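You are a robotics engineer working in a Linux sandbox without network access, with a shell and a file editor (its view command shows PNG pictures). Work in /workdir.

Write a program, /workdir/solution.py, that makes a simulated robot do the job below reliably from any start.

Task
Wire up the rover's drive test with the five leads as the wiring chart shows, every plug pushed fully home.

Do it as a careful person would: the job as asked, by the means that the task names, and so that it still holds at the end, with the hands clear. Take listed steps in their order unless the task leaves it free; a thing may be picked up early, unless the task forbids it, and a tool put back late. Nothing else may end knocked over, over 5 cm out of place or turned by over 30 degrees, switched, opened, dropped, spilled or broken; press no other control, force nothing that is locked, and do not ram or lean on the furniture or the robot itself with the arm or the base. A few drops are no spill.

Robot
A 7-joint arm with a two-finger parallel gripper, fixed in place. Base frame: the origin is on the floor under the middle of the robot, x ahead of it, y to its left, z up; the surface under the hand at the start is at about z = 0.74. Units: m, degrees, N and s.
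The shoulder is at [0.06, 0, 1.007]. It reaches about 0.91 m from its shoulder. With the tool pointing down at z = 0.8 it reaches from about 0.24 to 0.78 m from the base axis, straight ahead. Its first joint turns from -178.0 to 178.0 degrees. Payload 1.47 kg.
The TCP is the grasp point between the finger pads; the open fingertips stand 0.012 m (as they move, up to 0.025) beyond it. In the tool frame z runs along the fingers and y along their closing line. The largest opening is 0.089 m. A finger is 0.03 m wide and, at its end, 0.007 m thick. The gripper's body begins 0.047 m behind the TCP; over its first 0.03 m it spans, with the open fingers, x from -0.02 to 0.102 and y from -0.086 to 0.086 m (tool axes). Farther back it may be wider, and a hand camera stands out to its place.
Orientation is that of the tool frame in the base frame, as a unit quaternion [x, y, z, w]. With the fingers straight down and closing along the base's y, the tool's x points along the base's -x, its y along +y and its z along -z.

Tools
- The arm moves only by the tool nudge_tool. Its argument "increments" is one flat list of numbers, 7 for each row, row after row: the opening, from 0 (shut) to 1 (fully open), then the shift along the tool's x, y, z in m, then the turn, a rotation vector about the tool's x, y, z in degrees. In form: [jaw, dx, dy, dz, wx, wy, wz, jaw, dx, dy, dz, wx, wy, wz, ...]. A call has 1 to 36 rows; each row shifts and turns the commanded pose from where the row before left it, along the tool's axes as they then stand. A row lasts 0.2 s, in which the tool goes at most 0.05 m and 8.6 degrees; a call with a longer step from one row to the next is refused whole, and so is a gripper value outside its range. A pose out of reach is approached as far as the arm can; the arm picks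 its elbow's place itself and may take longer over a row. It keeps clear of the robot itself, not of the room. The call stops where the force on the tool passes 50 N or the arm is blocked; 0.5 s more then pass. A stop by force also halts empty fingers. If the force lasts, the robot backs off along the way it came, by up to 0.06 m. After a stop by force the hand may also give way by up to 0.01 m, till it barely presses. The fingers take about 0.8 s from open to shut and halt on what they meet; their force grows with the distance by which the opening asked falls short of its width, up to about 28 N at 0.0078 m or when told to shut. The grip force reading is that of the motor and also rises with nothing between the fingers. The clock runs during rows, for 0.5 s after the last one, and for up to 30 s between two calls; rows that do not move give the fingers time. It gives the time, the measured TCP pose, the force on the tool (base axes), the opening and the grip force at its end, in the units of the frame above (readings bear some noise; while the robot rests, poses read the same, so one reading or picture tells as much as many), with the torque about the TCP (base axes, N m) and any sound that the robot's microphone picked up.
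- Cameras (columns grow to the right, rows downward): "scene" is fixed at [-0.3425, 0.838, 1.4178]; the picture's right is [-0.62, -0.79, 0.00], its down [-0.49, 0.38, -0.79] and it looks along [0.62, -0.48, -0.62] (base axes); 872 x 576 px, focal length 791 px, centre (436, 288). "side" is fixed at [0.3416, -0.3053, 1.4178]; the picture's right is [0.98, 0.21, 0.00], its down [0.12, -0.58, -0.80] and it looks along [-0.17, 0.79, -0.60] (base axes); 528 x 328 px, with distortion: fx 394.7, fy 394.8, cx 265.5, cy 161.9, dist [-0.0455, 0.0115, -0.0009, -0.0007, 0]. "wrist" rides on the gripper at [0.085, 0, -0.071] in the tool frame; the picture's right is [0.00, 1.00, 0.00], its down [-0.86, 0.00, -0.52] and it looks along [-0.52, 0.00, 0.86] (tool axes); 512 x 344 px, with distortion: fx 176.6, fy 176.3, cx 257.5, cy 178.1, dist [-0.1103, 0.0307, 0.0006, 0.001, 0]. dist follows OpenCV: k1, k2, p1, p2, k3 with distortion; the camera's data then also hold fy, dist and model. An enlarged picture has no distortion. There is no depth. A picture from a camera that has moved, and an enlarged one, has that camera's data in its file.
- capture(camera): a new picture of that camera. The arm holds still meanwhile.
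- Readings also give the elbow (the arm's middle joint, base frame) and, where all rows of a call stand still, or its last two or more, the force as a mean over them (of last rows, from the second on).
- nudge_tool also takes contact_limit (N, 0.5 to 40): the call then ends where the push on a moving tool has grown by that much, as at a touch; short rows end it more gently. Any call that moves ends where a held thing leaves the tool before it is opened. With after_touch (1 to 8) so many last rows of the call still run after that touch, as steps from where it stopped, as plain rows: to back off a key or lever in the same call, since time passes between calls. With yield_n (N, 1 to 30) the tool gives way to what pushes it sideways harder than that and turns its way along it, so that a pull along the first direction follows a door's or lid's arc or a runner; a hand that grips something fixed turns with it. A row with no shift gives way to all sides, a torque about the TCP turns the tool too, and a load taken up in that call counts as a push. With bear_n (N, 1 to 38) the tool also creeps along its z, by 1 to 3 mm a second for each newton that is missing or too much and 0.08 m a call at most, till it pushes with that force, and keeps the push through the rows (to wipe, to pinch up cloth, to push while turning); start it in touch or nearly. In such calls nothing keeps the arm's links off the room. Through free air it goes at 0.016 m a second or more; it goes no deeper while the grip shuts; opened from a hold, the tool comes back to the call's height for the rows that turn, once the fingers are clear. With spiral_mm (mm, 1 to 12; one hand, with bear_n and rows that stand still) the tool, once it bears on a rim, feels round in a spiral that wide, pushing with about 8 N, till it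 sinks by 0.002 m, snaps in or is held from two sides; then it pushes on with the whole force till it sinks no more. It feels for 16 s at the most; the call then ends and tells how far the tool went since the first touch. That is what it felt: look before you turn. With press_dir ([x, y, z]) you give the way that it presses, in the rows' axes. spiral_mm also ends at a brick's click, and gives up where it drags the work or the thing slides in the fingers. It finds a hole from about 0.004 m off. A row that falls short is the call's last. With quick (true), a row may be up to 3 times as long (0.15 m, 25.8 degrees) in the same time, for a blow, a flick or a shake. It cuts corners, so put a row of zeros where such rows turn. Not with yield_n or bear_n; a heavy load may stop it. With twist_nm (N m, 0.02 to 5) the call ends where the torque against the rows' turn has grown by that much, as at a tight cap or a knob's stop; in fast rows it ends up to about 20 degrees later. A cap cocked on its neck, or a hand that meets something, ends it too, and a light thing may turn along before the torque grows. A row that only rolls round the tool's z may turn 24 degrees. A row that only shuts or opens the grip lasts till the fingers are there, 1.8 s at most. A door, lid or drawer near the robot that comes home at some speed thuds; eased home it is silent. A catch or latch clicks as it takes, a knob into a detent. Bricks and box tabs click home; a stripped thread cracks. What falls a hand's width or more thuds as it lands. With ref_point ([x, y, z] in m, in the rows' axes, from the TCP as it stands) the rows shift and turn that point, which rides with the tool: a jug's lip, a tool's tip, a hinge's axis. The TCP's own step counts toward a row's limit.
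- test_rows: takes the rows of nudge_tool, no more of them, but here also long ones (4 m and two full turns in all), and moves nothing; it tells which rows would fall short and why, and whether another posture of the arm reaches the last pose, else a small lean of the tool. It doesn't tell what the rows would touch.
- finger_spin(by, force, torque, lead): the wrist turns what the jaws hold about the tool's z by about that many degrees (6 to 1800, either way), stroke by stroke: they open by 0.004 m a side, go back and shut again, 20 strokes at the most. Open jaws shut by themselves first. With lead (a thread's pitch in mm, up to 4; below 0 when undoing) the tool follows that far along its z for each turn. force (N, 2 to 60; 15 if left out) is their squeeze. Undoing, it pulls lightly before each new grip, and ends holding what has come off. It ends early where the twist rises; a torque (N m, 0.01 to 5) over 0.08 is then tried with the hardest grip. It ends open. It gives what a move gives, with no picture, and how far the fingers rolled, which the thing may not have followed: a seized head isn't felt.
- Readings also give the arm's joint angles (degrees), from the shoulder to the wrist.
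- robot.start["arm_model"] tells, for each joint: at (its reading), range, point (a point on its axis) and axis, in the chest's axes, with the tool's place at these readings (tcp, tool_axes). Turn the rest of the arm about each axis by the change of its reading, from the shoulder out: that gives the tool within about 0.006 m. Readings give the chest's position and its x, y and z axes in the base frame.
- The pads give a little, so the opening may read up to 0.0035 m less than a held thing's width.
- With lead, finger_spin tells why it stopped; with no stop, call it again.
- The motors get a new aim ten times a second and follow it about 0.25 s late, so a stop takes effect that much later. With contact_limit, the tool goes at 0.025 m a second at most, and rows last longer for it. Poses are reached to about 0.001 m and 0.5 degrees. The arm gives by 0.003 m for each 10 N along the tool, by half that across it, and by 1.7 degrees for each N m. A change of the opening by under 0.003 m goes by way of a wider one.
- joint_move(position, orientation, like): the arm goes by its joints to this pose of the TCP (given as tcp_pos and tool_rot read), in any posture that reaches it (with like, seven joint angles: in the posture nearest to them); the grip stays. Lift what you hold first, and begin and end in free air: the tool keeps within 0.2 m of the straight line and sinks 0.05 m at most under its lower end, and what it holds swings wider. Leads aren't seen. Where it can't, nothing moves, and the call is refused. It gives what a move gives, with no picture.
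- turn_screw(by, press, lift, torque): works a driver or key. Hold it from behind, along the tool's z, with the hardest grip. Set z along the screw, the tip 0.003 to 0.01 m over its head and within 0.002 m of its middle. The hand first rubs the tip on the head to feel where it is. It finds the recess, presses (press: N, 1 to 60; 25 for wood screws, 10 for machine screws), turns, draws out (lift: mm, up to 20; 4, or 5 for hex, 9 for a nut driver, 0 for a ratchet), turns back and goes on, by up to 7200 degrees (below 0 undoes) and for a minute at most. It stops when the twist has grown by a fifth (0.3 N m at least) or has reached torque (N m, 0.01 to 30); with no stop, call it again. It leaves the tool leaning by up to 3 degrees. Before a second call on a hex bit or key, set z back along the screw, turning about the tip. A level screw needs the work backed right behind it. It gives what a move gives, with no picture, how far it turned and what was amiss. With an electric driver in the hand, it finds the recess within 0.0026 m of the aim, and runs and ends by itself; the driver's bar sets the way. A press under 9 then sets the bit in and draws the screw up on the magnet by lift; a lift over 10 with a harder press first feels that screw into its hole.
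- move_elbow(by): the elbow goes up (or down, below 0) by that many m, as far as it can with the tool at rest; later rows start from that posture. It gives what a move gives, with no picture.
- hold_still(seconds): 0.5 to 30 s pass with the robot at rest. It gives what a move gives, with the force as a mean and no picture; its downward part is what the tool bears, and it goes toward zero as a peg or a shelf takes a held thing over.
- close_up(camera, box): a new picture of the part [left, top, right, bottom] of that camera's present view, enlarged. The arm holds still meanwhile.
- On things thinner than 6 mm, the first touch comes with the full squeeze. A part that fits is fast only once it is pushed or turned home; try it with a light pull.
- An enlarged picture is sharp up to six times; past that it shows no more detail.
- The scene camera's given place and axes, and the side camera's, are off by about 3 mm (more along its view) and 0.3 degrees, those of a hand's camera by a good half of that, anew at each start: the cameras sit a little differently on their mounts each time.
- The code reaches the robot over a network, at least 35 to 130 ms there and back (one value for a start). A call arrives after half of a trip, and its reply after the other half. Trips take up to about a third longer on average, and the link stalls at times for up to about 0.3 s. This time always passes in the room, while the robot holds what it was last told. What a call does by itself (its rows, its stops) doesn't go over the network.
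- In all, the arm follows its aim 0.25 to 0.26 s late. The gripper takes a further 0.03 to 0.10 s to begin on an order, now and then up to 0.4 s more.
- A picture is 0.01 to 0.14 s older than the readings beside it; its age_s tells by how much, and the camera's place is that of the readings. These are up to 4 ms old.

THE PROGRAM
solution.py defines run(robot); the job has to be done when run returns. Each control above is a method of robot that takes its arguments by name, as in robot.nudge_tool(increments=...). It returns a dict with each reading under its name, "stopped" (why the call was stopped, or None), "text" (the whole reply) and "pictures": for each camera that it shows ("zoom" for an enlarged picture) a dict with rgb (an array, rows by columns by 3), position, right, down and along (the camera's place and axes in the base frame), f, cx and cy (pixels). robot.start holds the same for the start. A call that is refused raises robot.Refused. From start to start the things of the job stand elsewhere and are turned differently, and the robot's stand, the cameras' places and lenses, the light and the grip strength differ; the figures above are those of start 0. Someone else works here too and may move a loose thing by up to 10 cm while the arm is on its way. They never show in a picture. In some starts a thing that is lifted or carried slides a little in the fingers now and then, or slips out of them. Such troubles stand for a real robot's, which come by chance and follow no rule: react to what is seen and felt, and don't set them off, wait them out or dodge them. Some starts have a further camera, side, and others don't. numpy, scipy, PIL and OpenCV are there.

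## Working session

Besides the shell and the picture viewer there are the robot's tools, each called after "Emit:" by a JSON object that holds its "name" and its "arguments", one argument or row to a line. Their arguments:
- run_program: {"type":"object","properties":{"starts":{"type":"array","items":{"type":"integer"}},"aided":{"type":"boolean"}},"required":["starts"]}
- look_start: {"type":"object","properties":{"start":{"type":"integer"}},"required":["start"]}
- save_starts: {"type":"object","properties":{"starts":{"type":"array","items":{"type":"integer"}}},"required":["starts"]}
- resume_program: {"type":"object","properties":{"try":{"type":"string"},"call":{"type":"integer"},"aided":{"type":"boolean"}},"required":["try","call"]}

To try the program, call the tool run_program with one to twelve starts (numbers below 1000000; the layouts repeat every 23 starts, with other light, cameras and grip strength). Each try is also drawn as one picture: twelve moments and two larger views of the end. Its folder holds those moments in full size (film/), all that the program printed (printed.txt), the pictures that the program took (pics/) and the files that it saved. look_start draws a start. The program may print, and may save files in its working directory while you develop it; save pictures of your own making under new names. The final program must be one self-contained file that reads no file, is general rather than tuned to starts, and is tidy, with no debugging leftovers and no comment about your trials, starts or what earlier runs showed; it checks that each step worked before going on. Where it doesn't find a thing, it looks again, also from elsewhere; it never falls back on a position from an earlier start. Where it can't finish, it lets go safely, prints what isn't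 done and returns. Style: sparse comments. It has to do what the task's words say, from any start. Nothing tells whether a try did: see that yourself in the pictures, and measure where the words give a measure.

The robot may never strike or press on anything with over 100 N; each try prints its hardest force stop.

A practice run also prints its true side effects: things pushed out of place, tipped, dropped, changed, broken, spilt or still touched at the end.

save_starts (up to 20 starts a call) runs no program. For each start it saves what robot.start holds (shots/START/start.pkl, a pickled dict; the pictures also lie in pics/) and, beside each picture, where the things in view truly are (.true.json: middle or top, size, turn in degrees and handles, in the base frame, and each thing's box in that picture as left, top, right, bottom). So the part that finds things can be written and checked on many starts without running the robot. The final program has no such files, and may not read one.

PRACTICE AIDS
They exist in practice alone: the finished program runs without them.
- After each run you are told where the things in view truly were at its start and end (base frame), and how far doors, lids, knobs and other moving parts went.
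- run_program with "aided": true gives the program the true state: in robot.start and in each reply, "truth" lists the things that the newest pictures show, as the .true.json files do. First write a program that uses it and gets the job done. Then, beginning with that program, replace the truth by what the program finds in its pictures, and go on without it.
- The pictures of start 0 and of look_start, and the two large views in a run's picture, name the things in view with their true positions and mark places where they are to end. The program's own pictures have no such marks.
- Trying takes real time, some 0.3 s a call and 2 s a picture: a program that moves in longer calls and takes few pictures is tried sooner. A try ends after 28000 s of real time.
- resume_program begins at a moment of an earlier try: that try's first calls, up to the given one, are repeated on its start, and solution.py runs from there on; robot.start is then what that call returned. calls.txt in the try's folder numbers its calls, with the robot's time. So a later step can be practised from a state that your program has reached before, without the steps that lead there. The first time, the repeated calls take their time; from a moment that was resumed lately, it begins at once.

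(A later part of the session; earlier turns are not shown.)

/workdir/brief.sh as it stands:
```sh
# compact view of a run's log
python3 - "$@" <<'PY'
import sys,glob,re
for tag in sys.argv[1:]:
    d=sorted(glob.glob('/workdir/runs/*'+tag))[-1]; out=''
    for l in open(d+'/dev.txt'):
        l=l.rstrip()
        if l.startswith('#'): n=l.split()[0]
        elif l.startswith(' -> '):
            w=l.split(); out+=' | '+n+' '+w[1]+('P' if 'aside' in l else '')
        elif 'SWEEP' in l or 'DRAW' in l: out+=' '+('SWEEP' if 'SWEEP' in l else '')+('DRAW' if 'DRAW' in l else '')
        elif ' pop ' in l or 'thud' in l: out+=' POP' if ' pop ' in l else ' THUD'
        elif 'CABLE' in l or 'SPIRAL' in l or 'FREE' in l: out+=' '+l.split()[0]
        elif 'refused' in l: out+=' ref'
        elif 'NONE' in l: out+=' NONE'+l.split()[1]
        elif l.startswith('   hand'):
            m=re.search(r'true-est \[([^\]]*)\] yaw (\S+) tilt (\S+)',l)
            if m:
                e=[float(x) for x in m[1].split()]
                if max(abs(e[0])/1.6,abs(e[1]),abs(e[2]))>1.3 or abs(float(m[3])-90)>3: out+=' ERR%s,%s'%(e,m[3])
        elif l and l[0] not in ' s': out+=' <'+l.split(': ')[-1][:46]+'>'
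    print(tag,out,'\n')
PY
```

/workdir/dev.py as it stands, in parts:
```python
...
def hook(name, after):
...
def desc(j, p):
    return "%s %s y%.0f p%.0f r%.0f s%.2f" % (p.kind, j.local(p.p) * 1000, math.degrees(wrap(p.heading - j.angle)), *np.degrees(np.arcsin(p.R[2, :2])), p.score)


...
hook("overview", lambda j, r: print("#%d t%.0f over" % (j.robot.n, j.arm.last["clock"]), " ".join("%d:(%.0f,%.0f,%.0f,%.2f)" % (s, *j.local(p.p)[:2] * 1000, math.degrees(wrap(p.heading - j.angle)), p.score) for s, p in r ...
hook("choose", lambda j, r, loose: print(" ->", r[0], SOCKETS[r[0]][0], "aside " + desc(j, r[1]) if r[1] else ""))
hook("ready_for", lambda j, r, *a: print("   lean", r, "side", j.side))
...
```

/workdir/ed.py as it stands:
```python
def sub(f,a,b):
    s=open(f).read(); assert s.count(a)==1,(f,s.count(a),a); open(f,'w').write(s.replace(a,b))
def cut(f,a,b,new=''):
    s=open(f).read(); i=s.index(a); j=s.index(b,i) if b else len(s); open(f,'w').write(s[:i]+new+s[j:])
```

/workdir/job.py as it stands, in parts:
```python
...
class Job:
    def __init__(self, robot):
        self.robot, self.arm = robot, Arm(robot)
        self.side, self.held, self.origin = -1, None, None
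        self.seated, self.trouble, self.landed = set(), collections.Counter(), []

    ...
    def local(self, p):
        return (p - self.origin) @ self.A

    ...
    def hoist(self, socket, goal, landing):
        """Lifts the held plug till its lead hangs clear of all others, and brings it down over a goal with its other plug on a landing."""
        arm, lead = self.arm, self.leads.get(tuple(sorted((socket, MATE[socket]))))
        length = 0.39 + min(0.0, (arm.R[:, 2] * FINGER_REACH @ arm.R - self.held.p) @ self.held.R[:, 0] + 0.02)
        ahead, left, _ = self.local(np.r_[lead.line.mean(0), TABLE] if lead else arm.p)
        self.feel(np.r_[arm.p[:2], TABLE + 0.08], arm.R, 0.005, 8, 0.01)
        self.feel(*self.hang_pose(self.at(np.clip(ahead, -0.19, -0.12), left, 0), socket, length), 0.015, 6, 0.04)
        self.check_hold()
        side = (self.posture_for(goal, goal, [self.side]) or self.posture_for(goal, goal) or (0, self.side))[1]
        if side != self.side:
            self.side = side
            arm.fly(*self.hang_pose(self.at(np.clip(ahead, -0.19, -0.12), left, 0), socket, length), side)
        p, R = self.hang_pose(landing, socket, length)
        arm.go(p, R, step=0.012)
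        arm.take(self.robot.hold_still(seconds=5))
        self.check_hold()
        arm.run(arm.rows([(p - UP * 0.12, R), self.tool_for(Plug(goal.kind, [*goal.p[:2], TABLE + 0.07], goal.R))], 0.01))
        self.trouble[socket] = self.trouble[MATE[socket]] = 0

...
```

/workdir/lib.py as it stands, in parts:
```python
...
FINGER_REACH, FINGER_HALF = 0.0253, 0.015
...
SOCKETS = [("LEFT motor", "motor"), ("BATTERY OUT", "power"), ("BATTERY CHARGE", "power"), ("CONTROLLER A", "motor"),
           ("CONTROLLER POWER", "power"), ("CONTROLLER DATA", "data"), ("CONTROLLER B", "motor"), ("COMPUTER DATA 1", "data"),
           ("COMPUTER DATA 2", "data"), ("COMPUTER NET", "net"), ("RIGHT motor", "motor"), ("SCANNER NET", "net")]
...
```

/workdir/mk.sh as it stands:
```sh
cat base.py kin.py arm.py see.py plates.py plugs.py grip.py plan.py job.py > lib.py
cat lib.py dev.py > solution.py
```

```bash
cd /workdir && cat see.py plates.py plugs.py
```

```text
def chroma(rgb, blur=0.7):
    """Log ratios red/green and blue/green, and log brightness."""
    g = np.log(cv2.GaussianBlur(rgb.astype(np.float32), (0, 0), blur) + 6.0)
    return g[..., 0] - g[..., 1], g[..., 2] - g[..., 1], g[..., 1]


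def bench_tint(rgb):
    """The chroma of the bench top in a picture: the reference for all other colours."""
    rg, bg, lum = (m[::2, ::2] for m in chroma(rgb))
    tan = (rg > 0.02) & (rg < 0.35) & (bg - rg < -0.3) & (bg > -0.55) & (lum > 4.2)
    if tan.mean() < 0.03:
        return None
    return np.array([np.median(m[tan]) for m in (rg, bg, lum)])


def lookup(img, uv, outside=0.0):
    shape = uv.shape[:-1]
    flat = np.clip(uv.reshape(-1, 2), -9, 9999).astype(np.float32)
    pad = np.zeros((-len(flat) % 1024, 2), np.float32)
    grid = np.concatenate([flat, pad]).reshape(-1, 1024, 2)
    out = cv2.remap(img, grid, None, cv2.INTER_LINEAR, borderMode=cv2.BORDER_CONSTANT, borderValue=[outside] * 3)
    return out.reshape(-1, *img.shape[2:])[:len(flat)].reshape(*shape, *img.shape[2:])


def frame_axes(angle):
    """Columns: ahead, left, up."""
    return Rot.from_euler("z", angle).as_matrix()


def locate_row(views):
    """Rough place and heading of the controller's front, from the colours of the row of units."""
    pattern = [("green", a, s, z) for a, z in ((0.004, 0.012), (0.008, 0.048)) for s in np.linspace(-0.08, 0.08, 7)]
    pattern += [("navy", a, s, z) for a, z in ((0.004, 0.012), (0.008, 0.048)) for s in np.linspace(-0.23, -0.13, 5)]
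    pattern += [("black", 0.02, s, 0.045) for s in (0.145, 0.17, 0.195)]
    pattern += [("bench", -0.018, s, 0.0) for s in np.linspace(-0.3, 0.25, 8)]
    pattern += [("bench", -0.15, s, 0.0) for s in np.linspace(-0.3, 0.25, 4)]
    weights = {"green": 0.3, "navy": 0.25, "black": 0.1, "bench": 0.35}
    maps = []
    for v in views:
        tint = bench_tint(v.rgb)
        tint = (0.16, -0.28, 4.8) if tint is None else tint
        rg, bg, lum = (m - t for m, t in zip(chroma(v.rgb), tint))
        maps.append({"green": (rg < -0.36) & (bg < 0.26) & (bg > -0.3) & (lum < 0.0),
                     "navy": (rg < -0.17) & (bg > 0.28) & (bg - rg > 0.52) & (lum < -0.3),
                     "black": (lum < -0.7) & (bg > 0.0) & (rg > -0.25),
                     "bench": (np.abs(rg) < 0.1) & (np.abs(bg) < 0.1) & (lum > -0.6)})

    def best(xs, ys, angles):
        X, Y = np.meshgrid(xs, ys)
        layers = {}
        pad = 0.36
        gx, gy = (np.arange(t[0] - pad, t[-1] + pad, 0.004) for t in (xs, ys))
        for kind, _, _, z in pattern:
            if (kind, z) not in layers:
                P = np.dstack([*np.meshgrid(gx, gy), np.full((len(gy), len(gx)), TABLE + z)])
                hit = sum(lookup(m[kind].astype(np.float32), v.project(P)) for v, m in zip(views, maps))
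                layers[kind, z] = cv2.GaussianBlur(hit / len(views), (0, 0), 0.8)
        found = []
        for angle in angles:
            A, hits = frame_axes(angle), {}
            for kind, a, s, z in pattern:
                d = A @ [a, s, 0]
                at = np.dstack([X + d[0] - gx[0], Y + d[1] - gy[0]]) / 0.004
                hits.setdefault(kind, []).append(lookup(layers[kind, z], at))
            score = np.prod([np.mean(hits[k], 0) ** w for k, w in weights.items()], 0)
            i = np.unravel_index(np.argmax(score), score.shape)
            found.append((score[i], X[i], Y[i], angle))
        return max(found)

    _, x, y, angle = best(np.arange(-0.4, 0.9, 0.012), np.arange(-0.9, 0.9, 0.012), np.radians(np.arange(-120, 121, 5)))
    near = np.arange(-0.04, 0.041, 0.002)
    score, x, y, angle = best(x + near, y + near, angle + np.radians(np.arange(-7, 7.1, 0.5)))
    return score, np.array([x, y, TABLE]), angle


def rectify(view, origin, u, v, us, vs):
    """The picture laid on the plane through origin along u (columns) and v (rows)."""
    P = origin + us[None, :, None] * u + vs[:, None, None] * v
    uv = view.project(P).astype(np.float32)
    h, w = view.rgb.shape[:2]
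    seen = (uv[..., 0] > 1) & (uv[..., 0] < w - 2) & (uv[..., 1] > 1) & (uv[..., 1] < h - 2)
    seen &= (P - view.c) @ view.R[:, 2] > 0.01
    return cv2.remap(view.rgb, uv, None, cv2.INTER_CUBIC, borderMode=cv2.BORDER_REPLICATE), seen


def edge_offsets(profiles):
    """Where each row of samples falls most steeply, in samples from its middle, and how steeply."""
    g = profiles[:, :-1] - profiles[:, 1:]
    k = g.argmax(1)
    w = np.clip(g - 0.4 * g.max(1, keepdims=True), 0, None) * (np.abs(np.arange(g.shape[1]) - k[:, None]) <= 6)
    return (w @ np.arange(g.shape[1])) / (w.sum(1) + 1e-9) + 0.5 - g.shape[1] / 2, g.max(1)


def find_plates(view, origin, angle):
    """Socket plates on the units' fronts: kind of hole, and the four corners as directions in the camera."""
    A, res = frame_axes(angle), 0.0002
    mid = (view.c - origin) @ A[:, 1]
    ss, zs = mid + np.arange(-0.2, 0.2, res), np.arange(-0.01, 0.07, res)
    img, seen = rectify(view, origin, A[:, 1], UP, ss, zs)
    grey = cv2.GaussianBlur(img.astype(np.float32).mean(2), (0, 0), 1.0)
    boxes = []
    for level in 30 * 1.12 ** np.arange(16):
        outlines, tree = cv2.findContours(((grey > level) & seen).astype(np.uint8), cv2.RETR_CCOMP, cv2.CHAIN_APPROX_NONE)
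        for i, c in enumerate(outlines):
            x, y, w, h = cv2.boundingRect(c)
            if tree[0, i, 3] >= 0 or tree[0, i, 2] < 0 or not (0.022 < w * res < 0.031 and 0.016 < h * res < 0.024):
                continue
            if cv2.contourArea(c) > 0.85 * w * h and seen[max(y - 6, 0):y + h + 6, max(x - 6, 0):x + w + 6].all():
                if all(abs(x - b[0]) > 30 for b in boxes):
                    boxes.append((x, y, w, h))
    plates = []
    for x, y, w, h in boxes:
        centre, lines, rough = np.array([x + (w - 1) / 2, y + (h - 1) / 2]), [], 0
        for n, reach, span in (((1, 0), w, h), ((0, 1), h, w), ((-1, 0), w, h), ((0, -1), h, w)):
            n = np.array(n, float)
            t = np.array([-n[1], n[0]])
            along = np.arange(-span / 2 + 18, span / 2 - 18)
            at = centre + along[:, None, None] * t + (reach / 2 - 2 + np.arange(-12, 13))[None, :, None] * n
            off = edge_offsets(lookup(grey, at))[0] + reach / 2 - 2
            slope, dist = np.polyfit(along, off, 1)
            rough = max(rough, np.std(off - dist - slope * along))
            lines.append((n - slope * t, dist))
        if rough > 1.0:
            continue
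        corners = np.array([centre + np.linalg.solve([a[0], b[0]], [a[1], b[1]]) for a, b in zip(lines, lines[1:] + lines[:1])])
        P = origin + (ss[0] + corners[:, :1] * res) * A[:, 1] + (zs[0] + corners[:, 1:] * res) * UP
        inner = grey[y + 12:y + h - 12, x + 15:x + w - 15]
        dark = inner < 0.5 * (np.percentile(inner, 85) + np.percentile(inner, 3))
        rows, cols = np.nonzero(dark)
        wide, high = (np.subtract(*np.percentile(k, [99, 1])) * res for k in (cols, rows))
        solid = dark[:, int(cols.mean()) - 1:int(cols.mean()) + 2].mean(1).sum() * res
        kind = "power" if wide < 0.008 else "motor" if solid < 0.002 else "net" if high > 0.007 else "data"
        q = (P - view.c) @ view.R
        plates.append({"kind": kind, "rays": q / np.linalg.norm(q, axis=1, keepdims=True), "view": view, "at": (P.mean(0) - origin) @ A})
    return plates


def group_plates(sightings):
    groups = []
    for s in sorted(sightings, key=lambda s: -s["at"][1]):
        if groups and groups[-1][-1]["at"][1] - s["at"][1] < 0.018:
            groups[-1].append(s)
        else:
            groups.append([s])
    return groups


def fit_row(groups, origin, angle):
    """The plane of the plates, their places in it and the hand camera's mounting error, from all sightings."""
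    signs = np.array([[1, 1], [-1, 1], [-1, -1], [1, -1]]) / 2

    def misses(x):
        A = frame_axes(angle + x[6] * 0.001)
        out = [x[:6] / np.repeat([1.7, 3.0], 3) * 0.5]
        for left, group in zip(x[10:], groups):
            corners = origin + np.column_stack([np.full(4, x[7]), left + signs[:, 0] * x[8], SOCKET_HEIGHT * 1000 + signs[:, 1] * x[9]]) @ A.T * 0.001
            for s in group:
                c, R = corrected(s["view"], x[:6] * 0.001)
                out.append(np.cross((corners - c) @ R, s["rays"]).ravel() * 1000)
        return np.concatenate(out)

    start = np.r_[np.zeros(8), 28, 19, [g[0]["at"][1] * 1000 for g in groups]]
    fit = least_squares(misses, start, loss="soft_l1", f_scale=0.5)
    x = fit.x * 0.001
    return origin + frame_axes(angle + x[6])[:, 0] * x[7], angle + x[6], x[10:], x[:6], fit.fun[6:].std()


# Plug axes: x toward the tip, y across the width, origin in the middle of the body.
BODY = {"motor": (0.028, 0.017, 0.013), "power": (0.028, 0.013, 0.013), "data": (0.028, 0.017, 0.013), "net": (0.028, 0.016, 0.013)}
TIP = {"motor": (0.010, 0.0115, 0.0035), "power": (0.010, 0.005, 0.005), "data": (0.009, 0.012, 0.0046), "net": (0.013, 0.012, 0.008)}
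BOOT = (0.010, 0.00445, 0.0029)
BEVEL = 0.002
SIGNS = np.array([[x, y, z] for x in (-1, 1) for y in (-1, 1) for z in (-1, 1)], float)


def ramp(x, zero, one):
    return np.clip((x - zero) / (one - zero), 0, 1)


def lead_colours(rgb, tint):
    """For each kind of lead, how much each pixel has its colour."""
    rg, bg, lum = chroma(rgb)
    rg, bg = rg - tint[0], bg - tint[1]
    bench = (np.abs(rg) < 0.06) & (np.abs(bg) < 0.06)
    lum = lum - (np.median(lum[bench]) if bench.mean() > 0.05 else tint[2] - 0.2)
    return {"motor": ramp(-bg, 0.25, 0.55) * ramp(rg, 0.5, 0.35) * ramp(lum, -1.9, -1.5),
            "power": ramp(rg, 0.25, 0.55) * ramp(bg, -0.45, -0.25),
            "data": ramp(bg - rg, 0.07, 0.17) * ramp(bg - rg, 0.62, 0.47) * ramp(lum, -1.2, -0.8),
            "net": ramp(bg - rg, 0.55, 0.9) * ramp(bg, 0.3, 0.5) * ramp(lum, -2.0, -1.6)}


def cone(x0, x1, r0, r1):
    a = np.linspace(0, 2 * math.pi, 12, endpoint=False)
    return np.concatenate([np.column_stack([np.full(12, x), r * np.cos(a), r * np.sin(a)]) for x, r in ((x0, r0), (x1, r1))])


class Plug:
    def __init__(self, kind, p, R, score=0.0):
        self.kind, self.p, self.R, self.score = kind, np.array(p, float), R, score
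        self.half = np.array(BODY[kind]) / 2
        self.heading = math.atan2(R[1, 0], R[0, 0])
        self.pitch = math.degrees(math.asin(np.clip(R[2, 0], -1, 1)))
        self.roll = (math.degrees(math.atan2(R[2, 1], R[2, 2])) + 90) % 180 - 90

    def level(self):
        return max(abs(self.pitch), abs(self.roll)) < 14 and self.p[2] < TABLE + 0.013

    def world(self, local):
        return self.p + np.asarray(local) @ self.R.T

    def parts(self):
        """Corner points of the body, the boot and the tip."""
        back, tip = -self.half[0], np.array(TIP[self.kind]) / 2
        return [self.world(v) for v in (SIGNS * self.half, cone(back, back - BOOT[0], *BOOT[1:]), SIGNS * tip + [tip[0] - back, 0, 0])]

    def outline(self, view):
        """Points on the coloured outline as this view has it, in plug axes, with the outward way at each."""
        eye = (view.c - self.p) @ self.R
        core = SIGNS * (self.half - BEVEL - 0.0001)
        ring = cv2.convexHull(view.project(self.world(core)).astype(np.float32), returnPoints=False).ravel()
        back = np.array([-self.half[0], 0, 0])
        edges = [(core[i], core[j], BEVEL, BEVEL, core[i]) for i, j in zip(ring, np.roll(ring, 1))]
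        edges += [(back, back - [BOOT[0], 0, 0], *BOOT[1:], s * np.cross([1, 0, 0], back - eye)) for s in (-1, 1)]
        hulls = [cv2.convexHull(view.project(v).astype(np.float32)) for v in self.parts()]
        tail = self.world(cone(back[0] - BOOT[0], back[0] - BOOT[0] - 0.02, 0.0025, 0.004))
        hulls.append(cv2.convexHull(view.project(tail).astype(np.float32)))
        tip_shows = self.kind in ("motor", "data") or eye[0] > self.half[0]
        margin = 0.0008 * view.K[0, 0] / np.linalg.norm(eye)
        points, ways = [], []
        for k, (a, b, r0, r1, outward) in enumerate(edges):
            n = unit(np.cross(b - a, a - eye))
            n = n if n @ outward > 0 else -n
            hiders = [0] if k >= len(ring) else [1, 3] + [2] * int(tip_shows)
            seen_length = np.linalg.norm(np.cross(b - a, unit(a - eye)))
            for t in np.linspace(0.08, 0.92, max(2, int(seen_length / 0.0009))):
                q = a + (b - a) * t + n * (r0 + (r1 - r0) * t)
                uv = tuple(float(v) for v in view.project(self.world(q)))
                if all(cv2.pointPolygonTest(hulls[i], uv, True) < -margin for i in hiders):
                    points.append(q)
                    ways.append(n)
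        return np.array(points), np.array(ways)


def spot_plugs(view, tint, origin, angle, ahead, left, kinds=BODY, hidden=()):
    """Plugs lying on the bench within the given ranges of the row's axes, by matching their outlines."""
    A, res, level = frame_axes(angle), 0.0007, 0.007
    xs, ys = np.arange(*ahead, res), np.arange(*left, res)
    corner = origin + A @ [xs[0], ys[0], level]
    uv = view.project(corner + (xs - xs[0])[None, :, None] * A[:, 0] + (ys - ys[0])[:, None, None] * A[:, 1]).astype(np.float32)

    def flat(points):
        rays = points - view.c
        return ((view.c + rays * ((corner[2] - view.c[2]) / rays[:, 2:]) - corner) @ A)[:, :2] / res

    rg, bg, _ = chroma(view.rgb)
    bench = ((np.abs(rg - tint[0]) < 0.08) & (np.abs(bg - tint[1]) < 0.08)).astype(np.uint8)
    bench = cv2.morphologyEx(cv2.remap(bench, uv, None, cv2.INTER_NEAREST), cv2.MORPH_OPEN, np.ones((7, 7)))
    if bench.any():
        paint(bench, cv2.findNonZero(bench)[:, 0], 1)
    bench = np.maximum.accumulate(bench, axis=1)
    colours, found, reach = lead_colours(view.rgb, tint), [], 60
    for kind in kinds:
        mask = cv2.remap(colours[kind], uv, None, cv2.INTER_LINEAR) * bench
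        for other in hidden:
            if other.kind == kind:
                paint(mask, flat(other.world(SIGNS * (other.half + 0.003))), 0)
        thick = cv2.distanceTransform(np.pad(mask > 0.5, 1).astype(np.uint8), cv2.DIST_L2, 5)[1:-1, 1:-1]
        padded = np.pad(mask, reach + 14)
        for _ in range(8):
            y, x = np.unravel_index(thick.argmax(), thick.shape)
            if thick[y, x] * res < 0.0042:
                break
            best = (-9, 0, 0, 0)
            for yaw in np.radians(np.arange(0, 360, 8)):
                plug = Plug(kind, corner + A @ [x * res, y * res, 0], frame_axes(yaw))
                body, boot, _ = plug.parts()
                tail = plug.world(cone(-plug.half[0] - BOOT[0], -plug.half[0] - BOOT[0] - 0.007, 0.002, 0.002))
                layers = np.zeros((2, 2 * reach + 1, 2 * reach + 1), np.float32)
                for layer, part in ((0, body), (1, boot), (1, tail)):
                    paint(layers[layer], flat(part) - [x - reach, y - reach], 1)
                whole = layers.max(0)
                rim = cv2.dilate(whole, np.ones((13, 13))) - cv2.dilate(whole, np.ones((3, 3)))
                stem = whole - layers[0]
                kernel = 0.7 * layers[0] / layers[0].sum() + 0.3 * stem / (stem.sum() + 1) - rim / rim.sum()
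                match = cv2.matchTemplate(padded[y:y + 2 * reach + 29, x:x + 2 * reach + 29], kernel, cv2.TM_CCORR)
                j, i = np.unravel_index(match.argmax(), match.shape)
                best = max(best, (match[j, i], x + i - 14, y + j - 14, yaw))
            plug = Plug(kind, corner + A @ [best[1] * res, best[2] * res, 0], frame_axes(best[3]), best[0])
            turned = Plug(kind, plug.p, frame_axes(best[3] + math.pi), plug.score)
            if cable_behind(turned, view, colours[kind]) > cable_behind(plug, view, colours[kind]) + 0.4:
                plug = turned
            cv2.circle(thick, (int(x), int(y)), 12, 0, -1)
            if plug.score > 0.5:
                paint(thick, flat(plug.world(SIGNS * (plug.half + 0.003))), 0)
                found.append(plug)
    return distinct(found)


def overlaps(view, tint, origin, angle, left):
    """Where one lead lies across another and so parts it in the picture: the upper kind, the lower kind and the place."""
    A, res = frame_axes(angle), 0.0007
    xs, ys = np.arange(-0.3, -0.035, res), np.arange(*left, res)
    uv = view.project(origin + UP * 0.004 + xs[None, :, None] * A[:, 0] + ys[:, None, None] * A[:, 1])
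    colours = lead_colours(view.rgb, tint)
    colours["data"] = cv2.morphologyEx(colours["data"] * (1 - colours["net"]), cv2.MORPH_OPEN, np.ones((3, 3)))
    pieces, found = {}, []
    for kind, colour in colours.items():
        count, labels, stats, _ = cv2.connectedComponentsWithStats((lookup(colour, uv) > 0.4).astype(np.uint8))
        pieces[kind] = [labels == i for i in range(1, count) if 0.00022 < stats[i, cv2.CC_STAT_AREA] * res ** 2 < 0.004]
    for lower in BODY:
        between = sum(cv2.distanceTransform((~piece).astype(np.uint8), cv2.DIST_L2, 3) * res < 0.011 for piece in pieces[lower]) > 1
        for upper in BODY:
            rows, cols = np.nonzero(between & (sum(pieces[upper], np.zeros(uv.shape[:2])) > 0))
            if upper != lower and len(rows) >= 20:
                found.append((upper, lower, origin + A @ [np.median(xs[cols]), np.median(ys[rows]), 0]))
    return found


def cable_behind(plug, view, colour):
    """The share of the first stretch behind a plug in which its cable shows."""
    back, fan = np.meshgrid(np.arange(0.028, 0.052, 0.002), np.linspace(-1, 1, 15))
    points = plug.world(np.dstack([-back, fan * (0.4 * back - 0.008), np.full_like(back, -0.002)]))
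    return (lookup(colour, view.project(points)) > 0.5).any(0).mean()


def distinct(plugs):
    kept = []
    for plug in sorted(plugs, key=lambda plug: -plug.score):
        if all(k.kind != plug.kind or np.linalg.norm(k.p - plug.p) > (0.012 if plug.score > 0.72 else 0.025) for k in kept):
            kept.append(plug)
    return kept


def paint(img, points, value):
    hull = cv2.convexHull(np.clip(points, -9999, 9999).astype(np.float32))
    cv2.fillConvexPoly(img, np.round(hull * 8).astype(np.int32), value, shift=3)


def outline_matches(plug, view, colour, reach):
    """The picture's edge near each outline point: the points, edge pixels, edge normals and the share found."""
    points, ways = plug.outline(view)
    uv = view.project(plug.world(points))
    n = view.project(plug.world(points + ways * 0.001)) - uv
    scale = np.linalg.norm(n, axis=1)
    n /= scale[:, None]
    steps = np.arange(-int(reach * 2000 * np.median(scale)) - 8, int(reach * 2000 * np.median(scale)) + 9) * 0.5
    rows = lookup(colour, uv[:, None] + steps[None, :, None] * n[:, None], np.nan)
    total = np.cumsum(np.nan_to_num(rows, nan=0.5), 1)
    fall = (2 * total[:, 6:-6] - total[:, :-12] - total[:, 12:]) / 6
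    k = (fall * (1 - 0.35 * np.abs(steps[6:-6]) / steps[-1])).argmax(1)
    good = (fall[np.arange(len(k)), k] > 0.45) & ~np.isnan(rows).any(1)
    edge = uv + (steps[6:-6][k] + 0.25)[:, None] * n
    across = lookup(view.rgb.astype(np.float32), edge[:, None] + np.arange(-3, 3.1, 0.5)[None, :, None] * n[:, None])
    step = across[:, :2].mean(1) - across[:, -2:].mean(1)
    share = ((across - across[:, -2:].mean(1, keepdims=True)) * step[:, None]).sum(2) / ((step ** 2).sum(1, keepdims=True) + 1)
    edge += ((np.clip(share, 0, 1).sum(1) - 6.5) * 0.5)[:, None] * n
    return points[good], edge[good], n[good] / scale[good, None], len(points)


def fit_plug(plug, views, tint, prior, reaches=(0.004, 0.003, 0.002, 0.001, 0.001)):
    """Moves a plug till its outline fits in all views; its score is the share of the outline that was met."""
    colours = [lead_colours(v.rgb, tint)[plug.kind] for v in views]

    def moved(x):
        return Plug(plug.kind, plug.p + x[:3] * 0.001, Rot.from_rotvec(x[3:], degrees=True).as_matrix() @ plug.R)

    def gaps(trial):
        return np.concatenate([((v.project(trial.world(q)) - e) * n).sum(1) for v, (q, e, n, _) in zip(views, matches)])

    for reach in reaches:
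        matches = [outline_matches(plug, v, c, reach) for v, c in zip(views, colours)]
        if min(len(m[0]) for m in matches) < 12:
            return Plug(plug.kind, plug.p, plug.R, 0.0)
        x, soft = np.zeros(6), reach * 200
        for _ in range(3):
            weight = 1 / (0.4 * np.sqrt(1 + (gaps(moved(x)) / soft) ** 2))
            x = least_squares(lambda x: np.r_[gaps(moved(x)) * weight, prior(moved(x))], x, method="lm", max_nfev=30).x
        plug = moved(x)
    plug.score = (np.abs(gaps(plug)) < 0.5).sum() / sum(m[3] for m in matches)
    return plug


def on_bench(plug):
    """A weak pull toward lying level on the bench."""
    lowest = plug.parts()[0][:, 2].min() - TABLE
    return np.array([lowest / 0.002, plug.R[2, 0] / 0.15, plug.R[2, 1] * plug.R[2, 2] / 0.15])


def measure(plug, views, tint):
    """A loose plug's pose from several views, trying other rolls where it does not lie flat."""
    best = fit_plug(plug, views, tint, on_bench)
    for roll in (90, 40, -40):
        if best.score < 0.88:
            rolled = Plug(plug.kind, plug.p + UP * 0.002, plug.R @ Rot.from_euler("x", roll, degrees=True).as_matrix())
            best = max(best, fit_plug(rolled, views, tint, on_bench), key=lambda p: p.score - 0.001 * abs(p.roll))
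    if best.kind == "power" and abs(best.roll) > 45:
        best = Plug(best.kind, best.p, best.R @ Rot.from_euler("x", 90, degrees=True).as_matrix(), best.score)
    if abs(best.p[2] - best.half[2] - TABLE) < 0.0016 and max(abs(best.pitch), abs(best.roll)) < 5:
        best = Plug(best.kind, [*best.p[:2], TABLE + best.half[2]], frame_axes(best.heading), best.score)
    return best


def crossing(views, plugs):
    """Where the lines of sight to a plug, as spotted in several views, come closest."""
    flats = [np.eye(3) - np.outer(*[unit(plug.p - view.c)] * 2) for view, plug in zip(views, plugs)]
    return np.linalg.solve(sum(flats), sum(flat @ view.c for flat, view in zip(flats, views)))
```

```bash
cd /workdir && python3 - <<'E'
from ed import *
sub('dev.py','''hook("choose", lambda j, r, loose: print(" ->", r[0], SOCKETS[r[0]][0], "aside " + desc(j, r[1]) if r[1] else ""))''',
'''hook("choose", lambda j, r, loose: print(" ->", r, SOCKETS[r][0]))
hook("landing", lambda j, r, s: print("   landing", j.local(r) * 1000))
hook("hoist", lambda j, r, *a: print("   hoisted #%d side %d" % (j.robot.n, j.side), "gap %.1f" % (j.arm.last["finger_gap"] * 1000), "F", j.arm.last["contact_force"] @ j.A))
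hook("hang_pose", lambda j, r, *a: print("   hang", j.local(r[0]) * 1000, "lean %.0f" % math.degrees(math.acos(-r[1][2, 2])), "F", j.arm.last["contact_force"] @ j.A))
hook("take_standing", lambda j, r, p, s: print("   STANDING", s))''')
sub('job.py','(arm.R[:, 2] * FINGER_REACH @ arm.R - self.held.p)','([0, 0, FINGER_REACH] - self.held.p)')
sub('job.py','self.seated, self.trouble, self.landed = set(), collections.Counter(), []','self.seated, self.trouble, self.landed, self.leads = set(), collections.Counter(), [], {}')
sub('brief.sh',"elif 'CABLE' in l or","elif 'CABLE' in l or 'STANDING' in l or")
E
sh mk.sh && python3 -c "import solution"
```

```text
(no output)
```

Emit:
{"name": "run_program", "arguments": {
  "starts": [5,17,19,3],
  "aided": true
}}

```text
start 5: the program ran to its end; ended at 891 s after 539 calls; force stops 0; side effects: none; picture: runs/020_start5/film.png
truly, at the start (base frame, m): yellow motor lead middle [0.13, 0.437, 0.743]; yellow motor plug middle [0.154, 0.547, 0.746], turned -36.0 degrees; yellow motor plug middle [0.227, 0.494, 0.746], turned -36.0 degrees; red power lead middle [0.255, 0.344, 0.743]; red power plug middle [0.27, 0.455, 0.746], turned -32.0 degrees; red power plug middle [0.347, 0.408, 0.746], turned -32.0 degrees; white data lead middle [0.346, 0.31, 0.744]; white data plug middle [0.406, 0.407, 0.746], turned -62.0 degrees; white data plug middle [0.448, 0.328, 0.746], turned -62.0 degrees; blue network lead middle [0.289, 0.229, 0.742]; blue network plug middle [0.381, 0.297, 0.746], turned -77.0 degrees; blue network plug middle [0.401, 0.209, 0.746], turned -77.0 degrees; yellow motor lead middle [0.51, 0.121, 0.743]; yellow motor plug middle [0.579, 0.21, 0.746], turned -61.0 degrees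; yellow motor plug middle [0.622, 0.131, 0.746], turned -61.0 degrees
truly, at the end (base frame, m): yellow motor lead middle [0.25, 0.512, 0.757]; yellow motor plug middle [0.234, 0.651, 0.772], turned -45.0 degrees; yellow motor plug middle [0.39, 0.495, 0.772], turned -45.0 degrees; red power lead middle [0.294, 0.457, 0.756]; red power plug middle [0.298, 0.587, 0.772], turned -45.0 degrees; red power plug middle [0.422, 0.462, 0.773], turned -45.0 degrees; white data lead middle [0.456, 0.297, 0.755]; white data plug middle [0.455, 0.43, 0.772], turned -45.0 degrees; white data plug middle [0.577, 0.308, 0.772], turned -45.0 degrees; blue network lead middle [0.602, 0.151, 0.754]; blue network plug middle [0.611, 0.277, 0.772], turned -45.0 degrees; blue network plug middle [0.734, 0.154, 0.772], turned -45.0 degrees; yellow motor lead middle [0.524, 0.251, 0.758]; yellow motor plug middle [0.488, 0.398, 0.772], turned -45.0 degrees; yellow motor plug middle [0.669, 0.216, 0.772], turned -45.0 degrees; wiring chart middle [0.694, 0.485, 0.873], turned -48.0 degrees
All ten plugs are home.

start 17: the program ran to its end; ended at 2312 s after 1310 calls; force stops 0; side effects: none; picture: runs/020_start17/film.png
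truly, at the start (base frame, m): yellow motor lead middle [0.17, 0.363, 0.743]; yellow motor plug middle [0.16, 0.474, 0.746], turned -18.0 degrees; yellow motor plug middle [0.246, 0.447, 0.747], turned -19.0 degrees; red power lead middle [0.252, 0.439, 0.743]; red power plug middle [0.274, 0.549, 0.746], turned -35.0 degrees; red power plug middle [0.348, 0.497, 0.746], turned -35.0 degrees; white data lead middle [0.291, 0.311, 0.743]; white data plug middle [0.343, 0.409, 0.746], turned -52.0 degrees; white data plug middle [0.399, 0.339, 0.746], turned -52.0 degrees; blue network lead middle [0.418, 0.198, 0.743]; blue network plug middle [0.447, 0.308, 0.746], turned -38.0 degrees; blue network plug middle [0.518, 0.252, 0.746], turned -38.0 degrees; yellow motor lead middle [0.549, 0.054, 0.743]; yellow motor plug middle [0.55, 0.166, 0.746], turned -24.0 degrees; yellow motor plug middle [0.632, 0.129, 0.746], turned -24.0 degrees
truly, at the end (base frame, m): yellow motor lead middle [0.215, 0.546, 0.755]; yellow motor plug middle [0.198, 0.687, 0.772], turned -45.0 degrees; yellow motor plug middle [0.354, 0.53, 0.772], turned -46.0 degrees; red power lead middle [0.258, 0.494, 0.756]; red power plug middle [0.263, 0.622, 0.772], turned -45.0 degrees; red power plug middle [0.387, 0.498, 0.772], turned -45.0 degrees; white data lead middle [0.414, 0.337, 0.755]; white data plug middle [0.42, 0.465, 0.772], turned -45.0 degrees; white data plug middle [0.541, 0.343, 0.772], turned -45.0 degrees; blue network lead middle [0.556, 0.221, 0.758]; blue network plug middle [0.575, 0.311, 0.772], turned -43.0 degrees; blue network plug middle [0.697, 0.19, 0.772], turned -48.0 degrees; yellow motor lead middle [0.494, 0.283, 0.759]; yellow motor plug middle [0.453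, 0.433, 0.772], turned -45.0 degrees; yellow motor plug middle [0.633, 0.251, 0.772], turned -45.0 degrees; wiring chart middle [0.53, 0.674, 0.873], turned -53.0 degrees
CONTROLLER DATA: there is no room for the fingers
CONTROLLER B: the hand met something on its way
All ten plugs are home.

start 19: the program ran to its end; ended at 782 s after 477 calls; force stops 0; side effects: none; picture: runs/020_start19/film.png
truly, at the start (base frame, m): yellow motor lead middle [0.202, 0.482, 0.743]; yellow motor plug middle [0.25, 0.584, 0.746], turned -49.0 degrees; yellow motor plug middle [0.309, 0.516, 0.746], turned -49.0 degrees; red power lead middle [0.369, 0.4, 0.743]; red power plug middle [0.403, 0.506, 0.746], turned -42.0 degrees; red power plug middle [0.471, 0.447, 0.746], turned -42.0 degrees; white data lead middle [0.426, 0.283, 0.743]; white data plug middle [0.461, 0.387, 0.746], turned -42.0 degrees; white data plug middle [0.53, 0.329, 0.747], turned -44.0 degrees; blue network lead middle [0.489, 0.25, 0.744]; blue network plug middle [0.583, 0.313, 0.746], turned -81.0 degrees; blue network plug middle [0.6, 0.224, 0.746], turned -78.0 degrees; yellow motor lead middle [0.622, 0.137, 0.743]; yellow motor plug middle [0.682, 0.233, 0.746], turned -56.0 degrees; yellow motor plug middle [0.733, 0.159, 0.746], turned -56.0 degrees
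truly, at the end (base frame, m): yellow motor lead middle [0.321, 0.511, 0.758]; yellow motor plug middle [0.304, 0.651, 0.772], turned -45.0 degrees; yellow motor plug middle [0.461, 0.495, 0.772], turned -45.0 degrees; red power lead middle [0.365, 0.457, 0.755]; red power plug middle [0.369, 0.587, 0.772], turned -45.0 degrees; red power plug middle [0.493, 0.462, 0.772], turned -45.0 degrees; white data lead middle [0.52, 0.302, 0.755]; white data plug middle [0.526, 0.43, 0.772], turned -45.0 degrees; white data plug middle [0.647, 0.308, 0.772], turned -45.0 degrees; blue network lead middle [0.675, 0.147, 0.754]; blue network plug middle [0.681, 0.277, 0.772], turned -45.0 degrees; blue network plug middle [0.804, 0.154, 0.772], turned -45.0 degrees; yellow motor lead middle [0.594, 0.25, 0.762]; yellow motor plug middle [0.559, 0.397, 0.772], turned -45.0 degrees; yellow motor plug middle [0.74, 0.216, 0.772], turned -45.0 degrees; wiring chart middle [0.728, 0.545, 0.873], turned -43.0 degrees
All ten plugs are home.

start 3: the program ran to its end; ended at 1112 s after 646 calls; force stops 0; side effects: none; picture: runs/020_start3/film.png
truly, at the start (base frame, m): yellow motor lead middle [0.068, 0.486, 0.739]; yellow motor plug middle [0.115, 0.588, 0.746], turned -48.0 degrees; yellow motor plug middle [0.175, 0.521, 0.746], turned -48.0 degrees; red power lead middle [0.238, 0.505, 0.746]; red power plug middle [0.207, 0.618, 0.746], turned -17.0 degrees; red power plug middle [0.293, 0.592, 0.746], turned -17.0 degrees; white data lead middle [0.26, 0.486, 0.743]; white data plug middle [0.349, 0.554, 0.746], turned -76.0 degrees; white data plug middle [0.371, 0.467, 0.746], turned -76.0 degrees; blue network lead middle [0.395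, 0.309, 0.743]; blue network plug middle [0.41, 0.422, 0.746], turned -31.0 degrees; blue network plug middle [0.487, 0.376, 0.746], turned -31.0 degrees; yellow motor lead middle [0.539, 0.182, 0.743]; yellow motor plug middle [0.55, 0.294, 0.746], turned -29.0 degrees; yellow motor plug middle [0.628, 0.25, 0.746], turned -29.0 degrees
truly, at the end (base frame, m): yellow motor lead middle [0.18, 0.651, 0.759]; yellow motor plug middle [0.163, 0.793, 0.772], turned -45.0 degrees; yellow motor plug middle [0.319, 0.637, 0.772], turned -45.0 degrees; red power lead middle [0.231, 0.593, 0.757]; red power plug middle [0.227, 0.728, 0.772], turned -45.0 degrees; red power plug middle [0.352, 0.604, 0.772], turned -45.0 degrees; white data lead middle [0.379, 0.442, 0.755]; white data plug middle [0.384, 0.571, 0.772], turned -45.0 degrees; white data plug middle [0.506, 0.449, 0.772], turned -45.0 degrees; blue network lead middle [0.533, 0.288, 0.755]; blue network plug middle [0.54, 0.418, 0.772], turned -45.0 degrees; blue network plug middle [0.662, 0.295, 0.772], turned -46.0 degrees; yellow motor lead middle [0.452, 0.393, 0.758]; yellow motor plug middle [0.417, 0.539, 0.772], turned -45.0 degrees; yellow motor plug middle [0.598, 0.358, 0.771], turned -45.0 degrees; wiring chart middle [0.647, 0.683, 0.873], turned -26.0 degrees
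All ten plugs are home.
```

```bash
cd /workdir && sh brief.sh 020_start5 020_start17 020_start19 020_start3; cat runs/020_start19/dev.txt | cut -c1-200 | head -70
```

```text
020_start5  | #34 1 | #80 4 | #120 11 | #164 9 | #214 10 | #258 6 | #295 0 | #340 3 | #379 5 | #425 8 STANDING POP | #471 8 <All ten plugs are home.> 

020_start17  | #34 0 | #82 3 | #121 11 SPIRAL | #167 9 | #204 5 <there is no room for the fingers> | #226 8 | #266 5 | #306 1 | #360 4 | #409 6 <the hand met something on its way> FREE | #439 10 | #485 6 STANDING POP | #533 6 STANDING POP | #579 6 STANDING POP | #629 6 STANDING POP | #679 6 STANDING POP | #728 6 STANDING POP SPIRAL | #779 6 STANDING POP SPIRAL | #827 6 STANDING POP SPIRAL | #878 6 STANDING POP SPIRAL | #929 6 STANDING POP SPIRAL | #979 6 STANDING POP | #1029 6 STANDING POP SPIRAL | #1077 6 STANDING POP SPIRAL | #1126 6 STANDING POP | #1174 6 STANDING POP | #1222 6 SWEEP STANDING SPIRAL <All ten plugs are home.> 

020_start19  | #34 1 | #79 4 | #116 0 | #159 3 | #197 11 | #245 9 | #283 5 | #329 8 | #368 10 | #411 6 <All ten plugs are home.> 

020_start3  | #34 1 | #81 4 | #120 11 ERR[-0.7, -0.0, -0.5],94 | #167 9 | #206 8 | #263 5 | #301 3 ERR[-0.3, -0.2, -0.5],96 SPIRAL | #356 0 STANDING POP ERR[-0.7, -0.5, -0.4],95 SPIRAL | #418 0 STANDING POP | #479 0 SPIRAL | #531 6 | #575 10 <All ten plugs are home.> 

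survey [525.1 451.1 740. ] 45.01309906787746 [ 0.2 -0.6  0.9 -2.9  1.5 -5. ]
#34 t47 over 0:(-100,287,-5,0.79) 3:(-105,197,-5,0.80) 6:(-43,-265,-13,0.84) 10:(-59,-353,-13,0.82) 1:(-46,124,3,0.79) 4:(-41,35,3,0.79) 5:(-88,0,3,0.86) 8:(-79,-89,3,0.85) 9:(-58,-138,-37,0.81) 11:(-
 -> 1 BATTERY OUT
   lean 8 side -1
   insp #45 power [-46.1 125.6   6.5] y3 p0 r0 s1.00 true-est [-1.4 -0.3 -0.5] yaw -0 tilt 90 z [0.74, 0.753] gap 23.0 off [0. 0. 0.]  
   closed #53 gap 13.2 [   6.9  103.2 -166. ]
   landing [-125.   136.5    6.5]
   hang [-106.3   78.2  450. ] lean 30 F [-0.6  0.1 -1. ]
   hang [-84.9 146.2 450. ] lean 30 F [ 0.5 -0.4  0.2]
   hoisted #59 side -1 gap 12.8 F [-0.6 -0.1  0. ]
   hand #65 gap 12.8 F [-0.2  0.2  0.4] q [  10.4   91.5 -152.9] true-est [-0.5  0.1 -0.4] yaw -0 tilt 90 z [0.766, 0.779]
   short #65 [-14.   -0.1   0.4] F [-0.2  0.2  0.4]
    #66 nudge_tool stopped in row 21: the force on the tool changed by as much  snap [0.2, -0.6, -1.0]
   seat 1 #74 [0.  0.3 0. ] s1.00 true-est [-0.3  0.   0. ] yaw -0 tilt 90 z [0.765, 0.779]
#79 t135 over 0:(-100,288,-5,0.81) 3:(-105,197,-5,0.81) 6:(-43,-265,-13,0.82) 10:(-59,-353,-13,0.81) 4:(-137,146,-45,0.78) 5:(-88,0,3,0.88) 8:(-79,-90,3,0.81) 9:(-57,-139,-37,0.84) 11:(-108,-214,-37,0
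 -> 4 CONTROLLER POWER
   lean 8 side -1
   insp #88 power [-136.8  146.5    6.5] y-44 p0 r0 s1.00 true-est [-0.8  0.1  0.5] yaw -0 tilt 89 z [0.74, 0.753] gap 23.0 off [0. 0. 0.]  
   closed #96 gap 12.7 [  -7.9  119.5 -111.1]
   hand #102 gap 13.2 F [-1.1 -0.7  0.2] q [  14.1  101.6 -168.8] true-est [-1.  -0.1  0.2] yaw -0 tilt 89 z [0.765, 0.779]
   short #102 [-14.2  -0.   -0.2] F [-1.1 -0.7  0.2]
    #103 nudge_tool stopped in row 21: the force on the tool changed by as much  snap [-1.6, -1.6, -0.1]
   seat 4 #111 [-0.1  0.3 -0. ] s1.00 true-est [-1.  -0.1  0. ] yaw -0 tilt 89 z [0.765, 0.779]
#116 t186 over 0:(-100,287,-5,0.80) 3:(-106,197,-5,0.70) 6:(-43,-265,-13,0.83) 10:(-59,-353,-13,0.81) 5:(-88,0,3,0.88) 8:(-80,-90,3,0.81) 9:(-57,-139,-37,0.83) 11:(-108,-214,-37,0.78)
 -> 0 LEFT motor
   lean 8 side -1
   insp #125 motor [-100.   288.7    6.5] y-4 p0 r0 s1.00 true-est [-0.5 -0.2 -0.5] yaw -0 tilt 90 z [0.74, 0.753] gap 27.0 off [0. 0. 0.]  
   closed #133 gap 17.3 [  -2.1  101.4 -143.8]
   landing [-140.   242.5    6.5]
   hang [-150.   259.6  450. ] lean 30 F [-0.7  0.3  0.9]
   hang [-100.   252.5  450. ] lean 30 F [ 0.9 -0.1  0. ]
   hoisted #139 side -1 gap 16.9 F [-0.4 -0.6 -0.1]
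   hand #145 gap 16.9 F [-0.1  0.2 -1.1] q [  -1.6   80.  -151.4] true-est [-0.5 -0.3  0.4] yaw -0 tilt 90 z [0.766, 0.779]
   short #145 [-14.   -0.2   0.6] F [-0.1  0.2 -1.1]
    #146 nudge_tool stopped in row 22: the force on the tool changed by as much  snap [-1.0, -1.5, -1.3]
   seat 0 #154 [0.2 0.6 0. ] s1.00 true-est [-1.   0.2  0. ] yaw -0 tilt 90 z [0.765, 0.779]
#159 t267 over 3:(-150,228,-45,0.81) 6:(-43,-265,-13,0.83) 10:(-59,-353,-13,0.81) 5:(-88,0,3,0.88) 8:(-80,-90,3,0.80) 9:(-57,-139,-37,0.83) 11:(-109,-214,-37,0.78)
 -> 3 CONTROLLER A
   lean 8 side -1
   insp #168 motor [-149.7  229.     6.5] y-46 p-0 r0 s1.00 true-est [-0.3 -0.2 -0.5] yaw -0 tilt 90 z [0.74, 0.753] gap 27.0 off [0. 0. 0.]  
   closed #173 gap 17.3 [  -8.7  114.3 -102.9]
   hand #183 gap 17.3 F [0.1 0.2 0.7] q [   4.    99.6 -169.9] true-est [0.4 0.2 0.7] yaw 0 tilt 89 z [0.766, 0.78]
   short #183 [-14.2  -1.1   0.3] F [0.1 0.2 0.7]
    #184 nudge_tool stopped in row 21: the force on the tool changed by as much  snap [-1.7, -1.1, 1.3]
   seat 3 #192 [ 0.  -0.3  0. ] s1.00 true-est [-0.3 -0.1  0. ] yaw -0 tilt 89 z [0.765, 0.779]
#197 t320 over 6:(-43,-265,-13,0.82) 10:(-59,-353,-13,0.81) 5:(-88,1,3,0.89) 8:(-79,-90,3,0.81) 9:(-56,-139,-37,0.84) 11:(-108,-214,-37,0.78)
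 -> 11 SCANNER NET
   lean 12 side 1
   insp #208 net [-108.9 -212.6    6.7] y-34 p0 r-7 s0.98 true-est [ 0.  -0.1 -0.7] yaw 1 tilt 90 z [0.74, 0.753] gap 27.4 off [0. 0. 0.]  
   closed #216 gap 15.9 [-40.5 113.1 163.8]
   landing [-125.  -292.3    6.5]
   hang [-126.4 -125.9  450. ] lean 30 F [ 0.8 -0.6 -1.3]
   hang [ -85.  -302.3  450. ] lean 30 F [-1.1  0.2  0. ]
   hoisted #222 side 1 gap 15.9 F [-0.1  0.4  0.2]
   hand #231 gap 15.9 F [ 0.1  0.5 -0.3] q [-42.   54.3 123.9] true-est [-0.7  0.4 -0.5] yaw 0 tilt 90 z [0.766, 0.779]
   short #231 [-17.5   0.3   0.5] F [ 0.1  0.5 -0.3]
    #232 nudge_tool stopped in row 25: the force on the tool changed by as much  snap [-1.8, -0.7, -1.2]
   seat 11 #240 [ 0.1 -0.3  0. ] s1.00 true-est [-0.5  0.   0. ] yaw -0 tilt 89 z [0.765, 0.779]
#245 t414 over 6:(-42,-265,-13,0.84) 10:(-59,-353,-13,0.83) 5:(-86,-2,27,0.89) 8:(-86,-108,11,0.82) 9:(-133,-301,51,0.72)
 -> 9 COMPUTER NET
   lean 8 side 1
   insp #254 net [-134.1 -302.     6.5] y51 p0 r0 s0.89 true-est [-0.3 -0.2  0.5] yaw -1 tilt 89 z [0.74, 0.754] gap 26.0 off [0. 0. 0.]  
   closed #262 gap 16.2 [ 8.6 96.6 91.7]
   hand #269 gap 16.2 F [ 0.1 -0.2  0.3] q [ -3.2  87.4 152.4] true-est [-0.9  0.   0.8] yaw 1 tilt 89 z [0.766, 0.78]
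   short #269 [-16.6  -0.    0.2] F [ 0.1 -0.2  0.3]
    #270 nudge_tool stopped in row 25: the force on the tool changed by as much  snap [-1.1, -0.5, -0.6]
   seat 9 #278 [ 0.3 -0.1  0. ] s1.00 true-est [-0.5 -0.   0. ] yaw -0 tilt 89 z [0.765, 0.78]
#283 t465 over 6:(-41,-266,-13,0.80) 10:(-59,-353,-13,0.82) 5:(-86,-2,27,0.90) 8:(-86,-108,11,0.82)
 -> 5 CONTROLLER DATA
   lean 8 side 1
```

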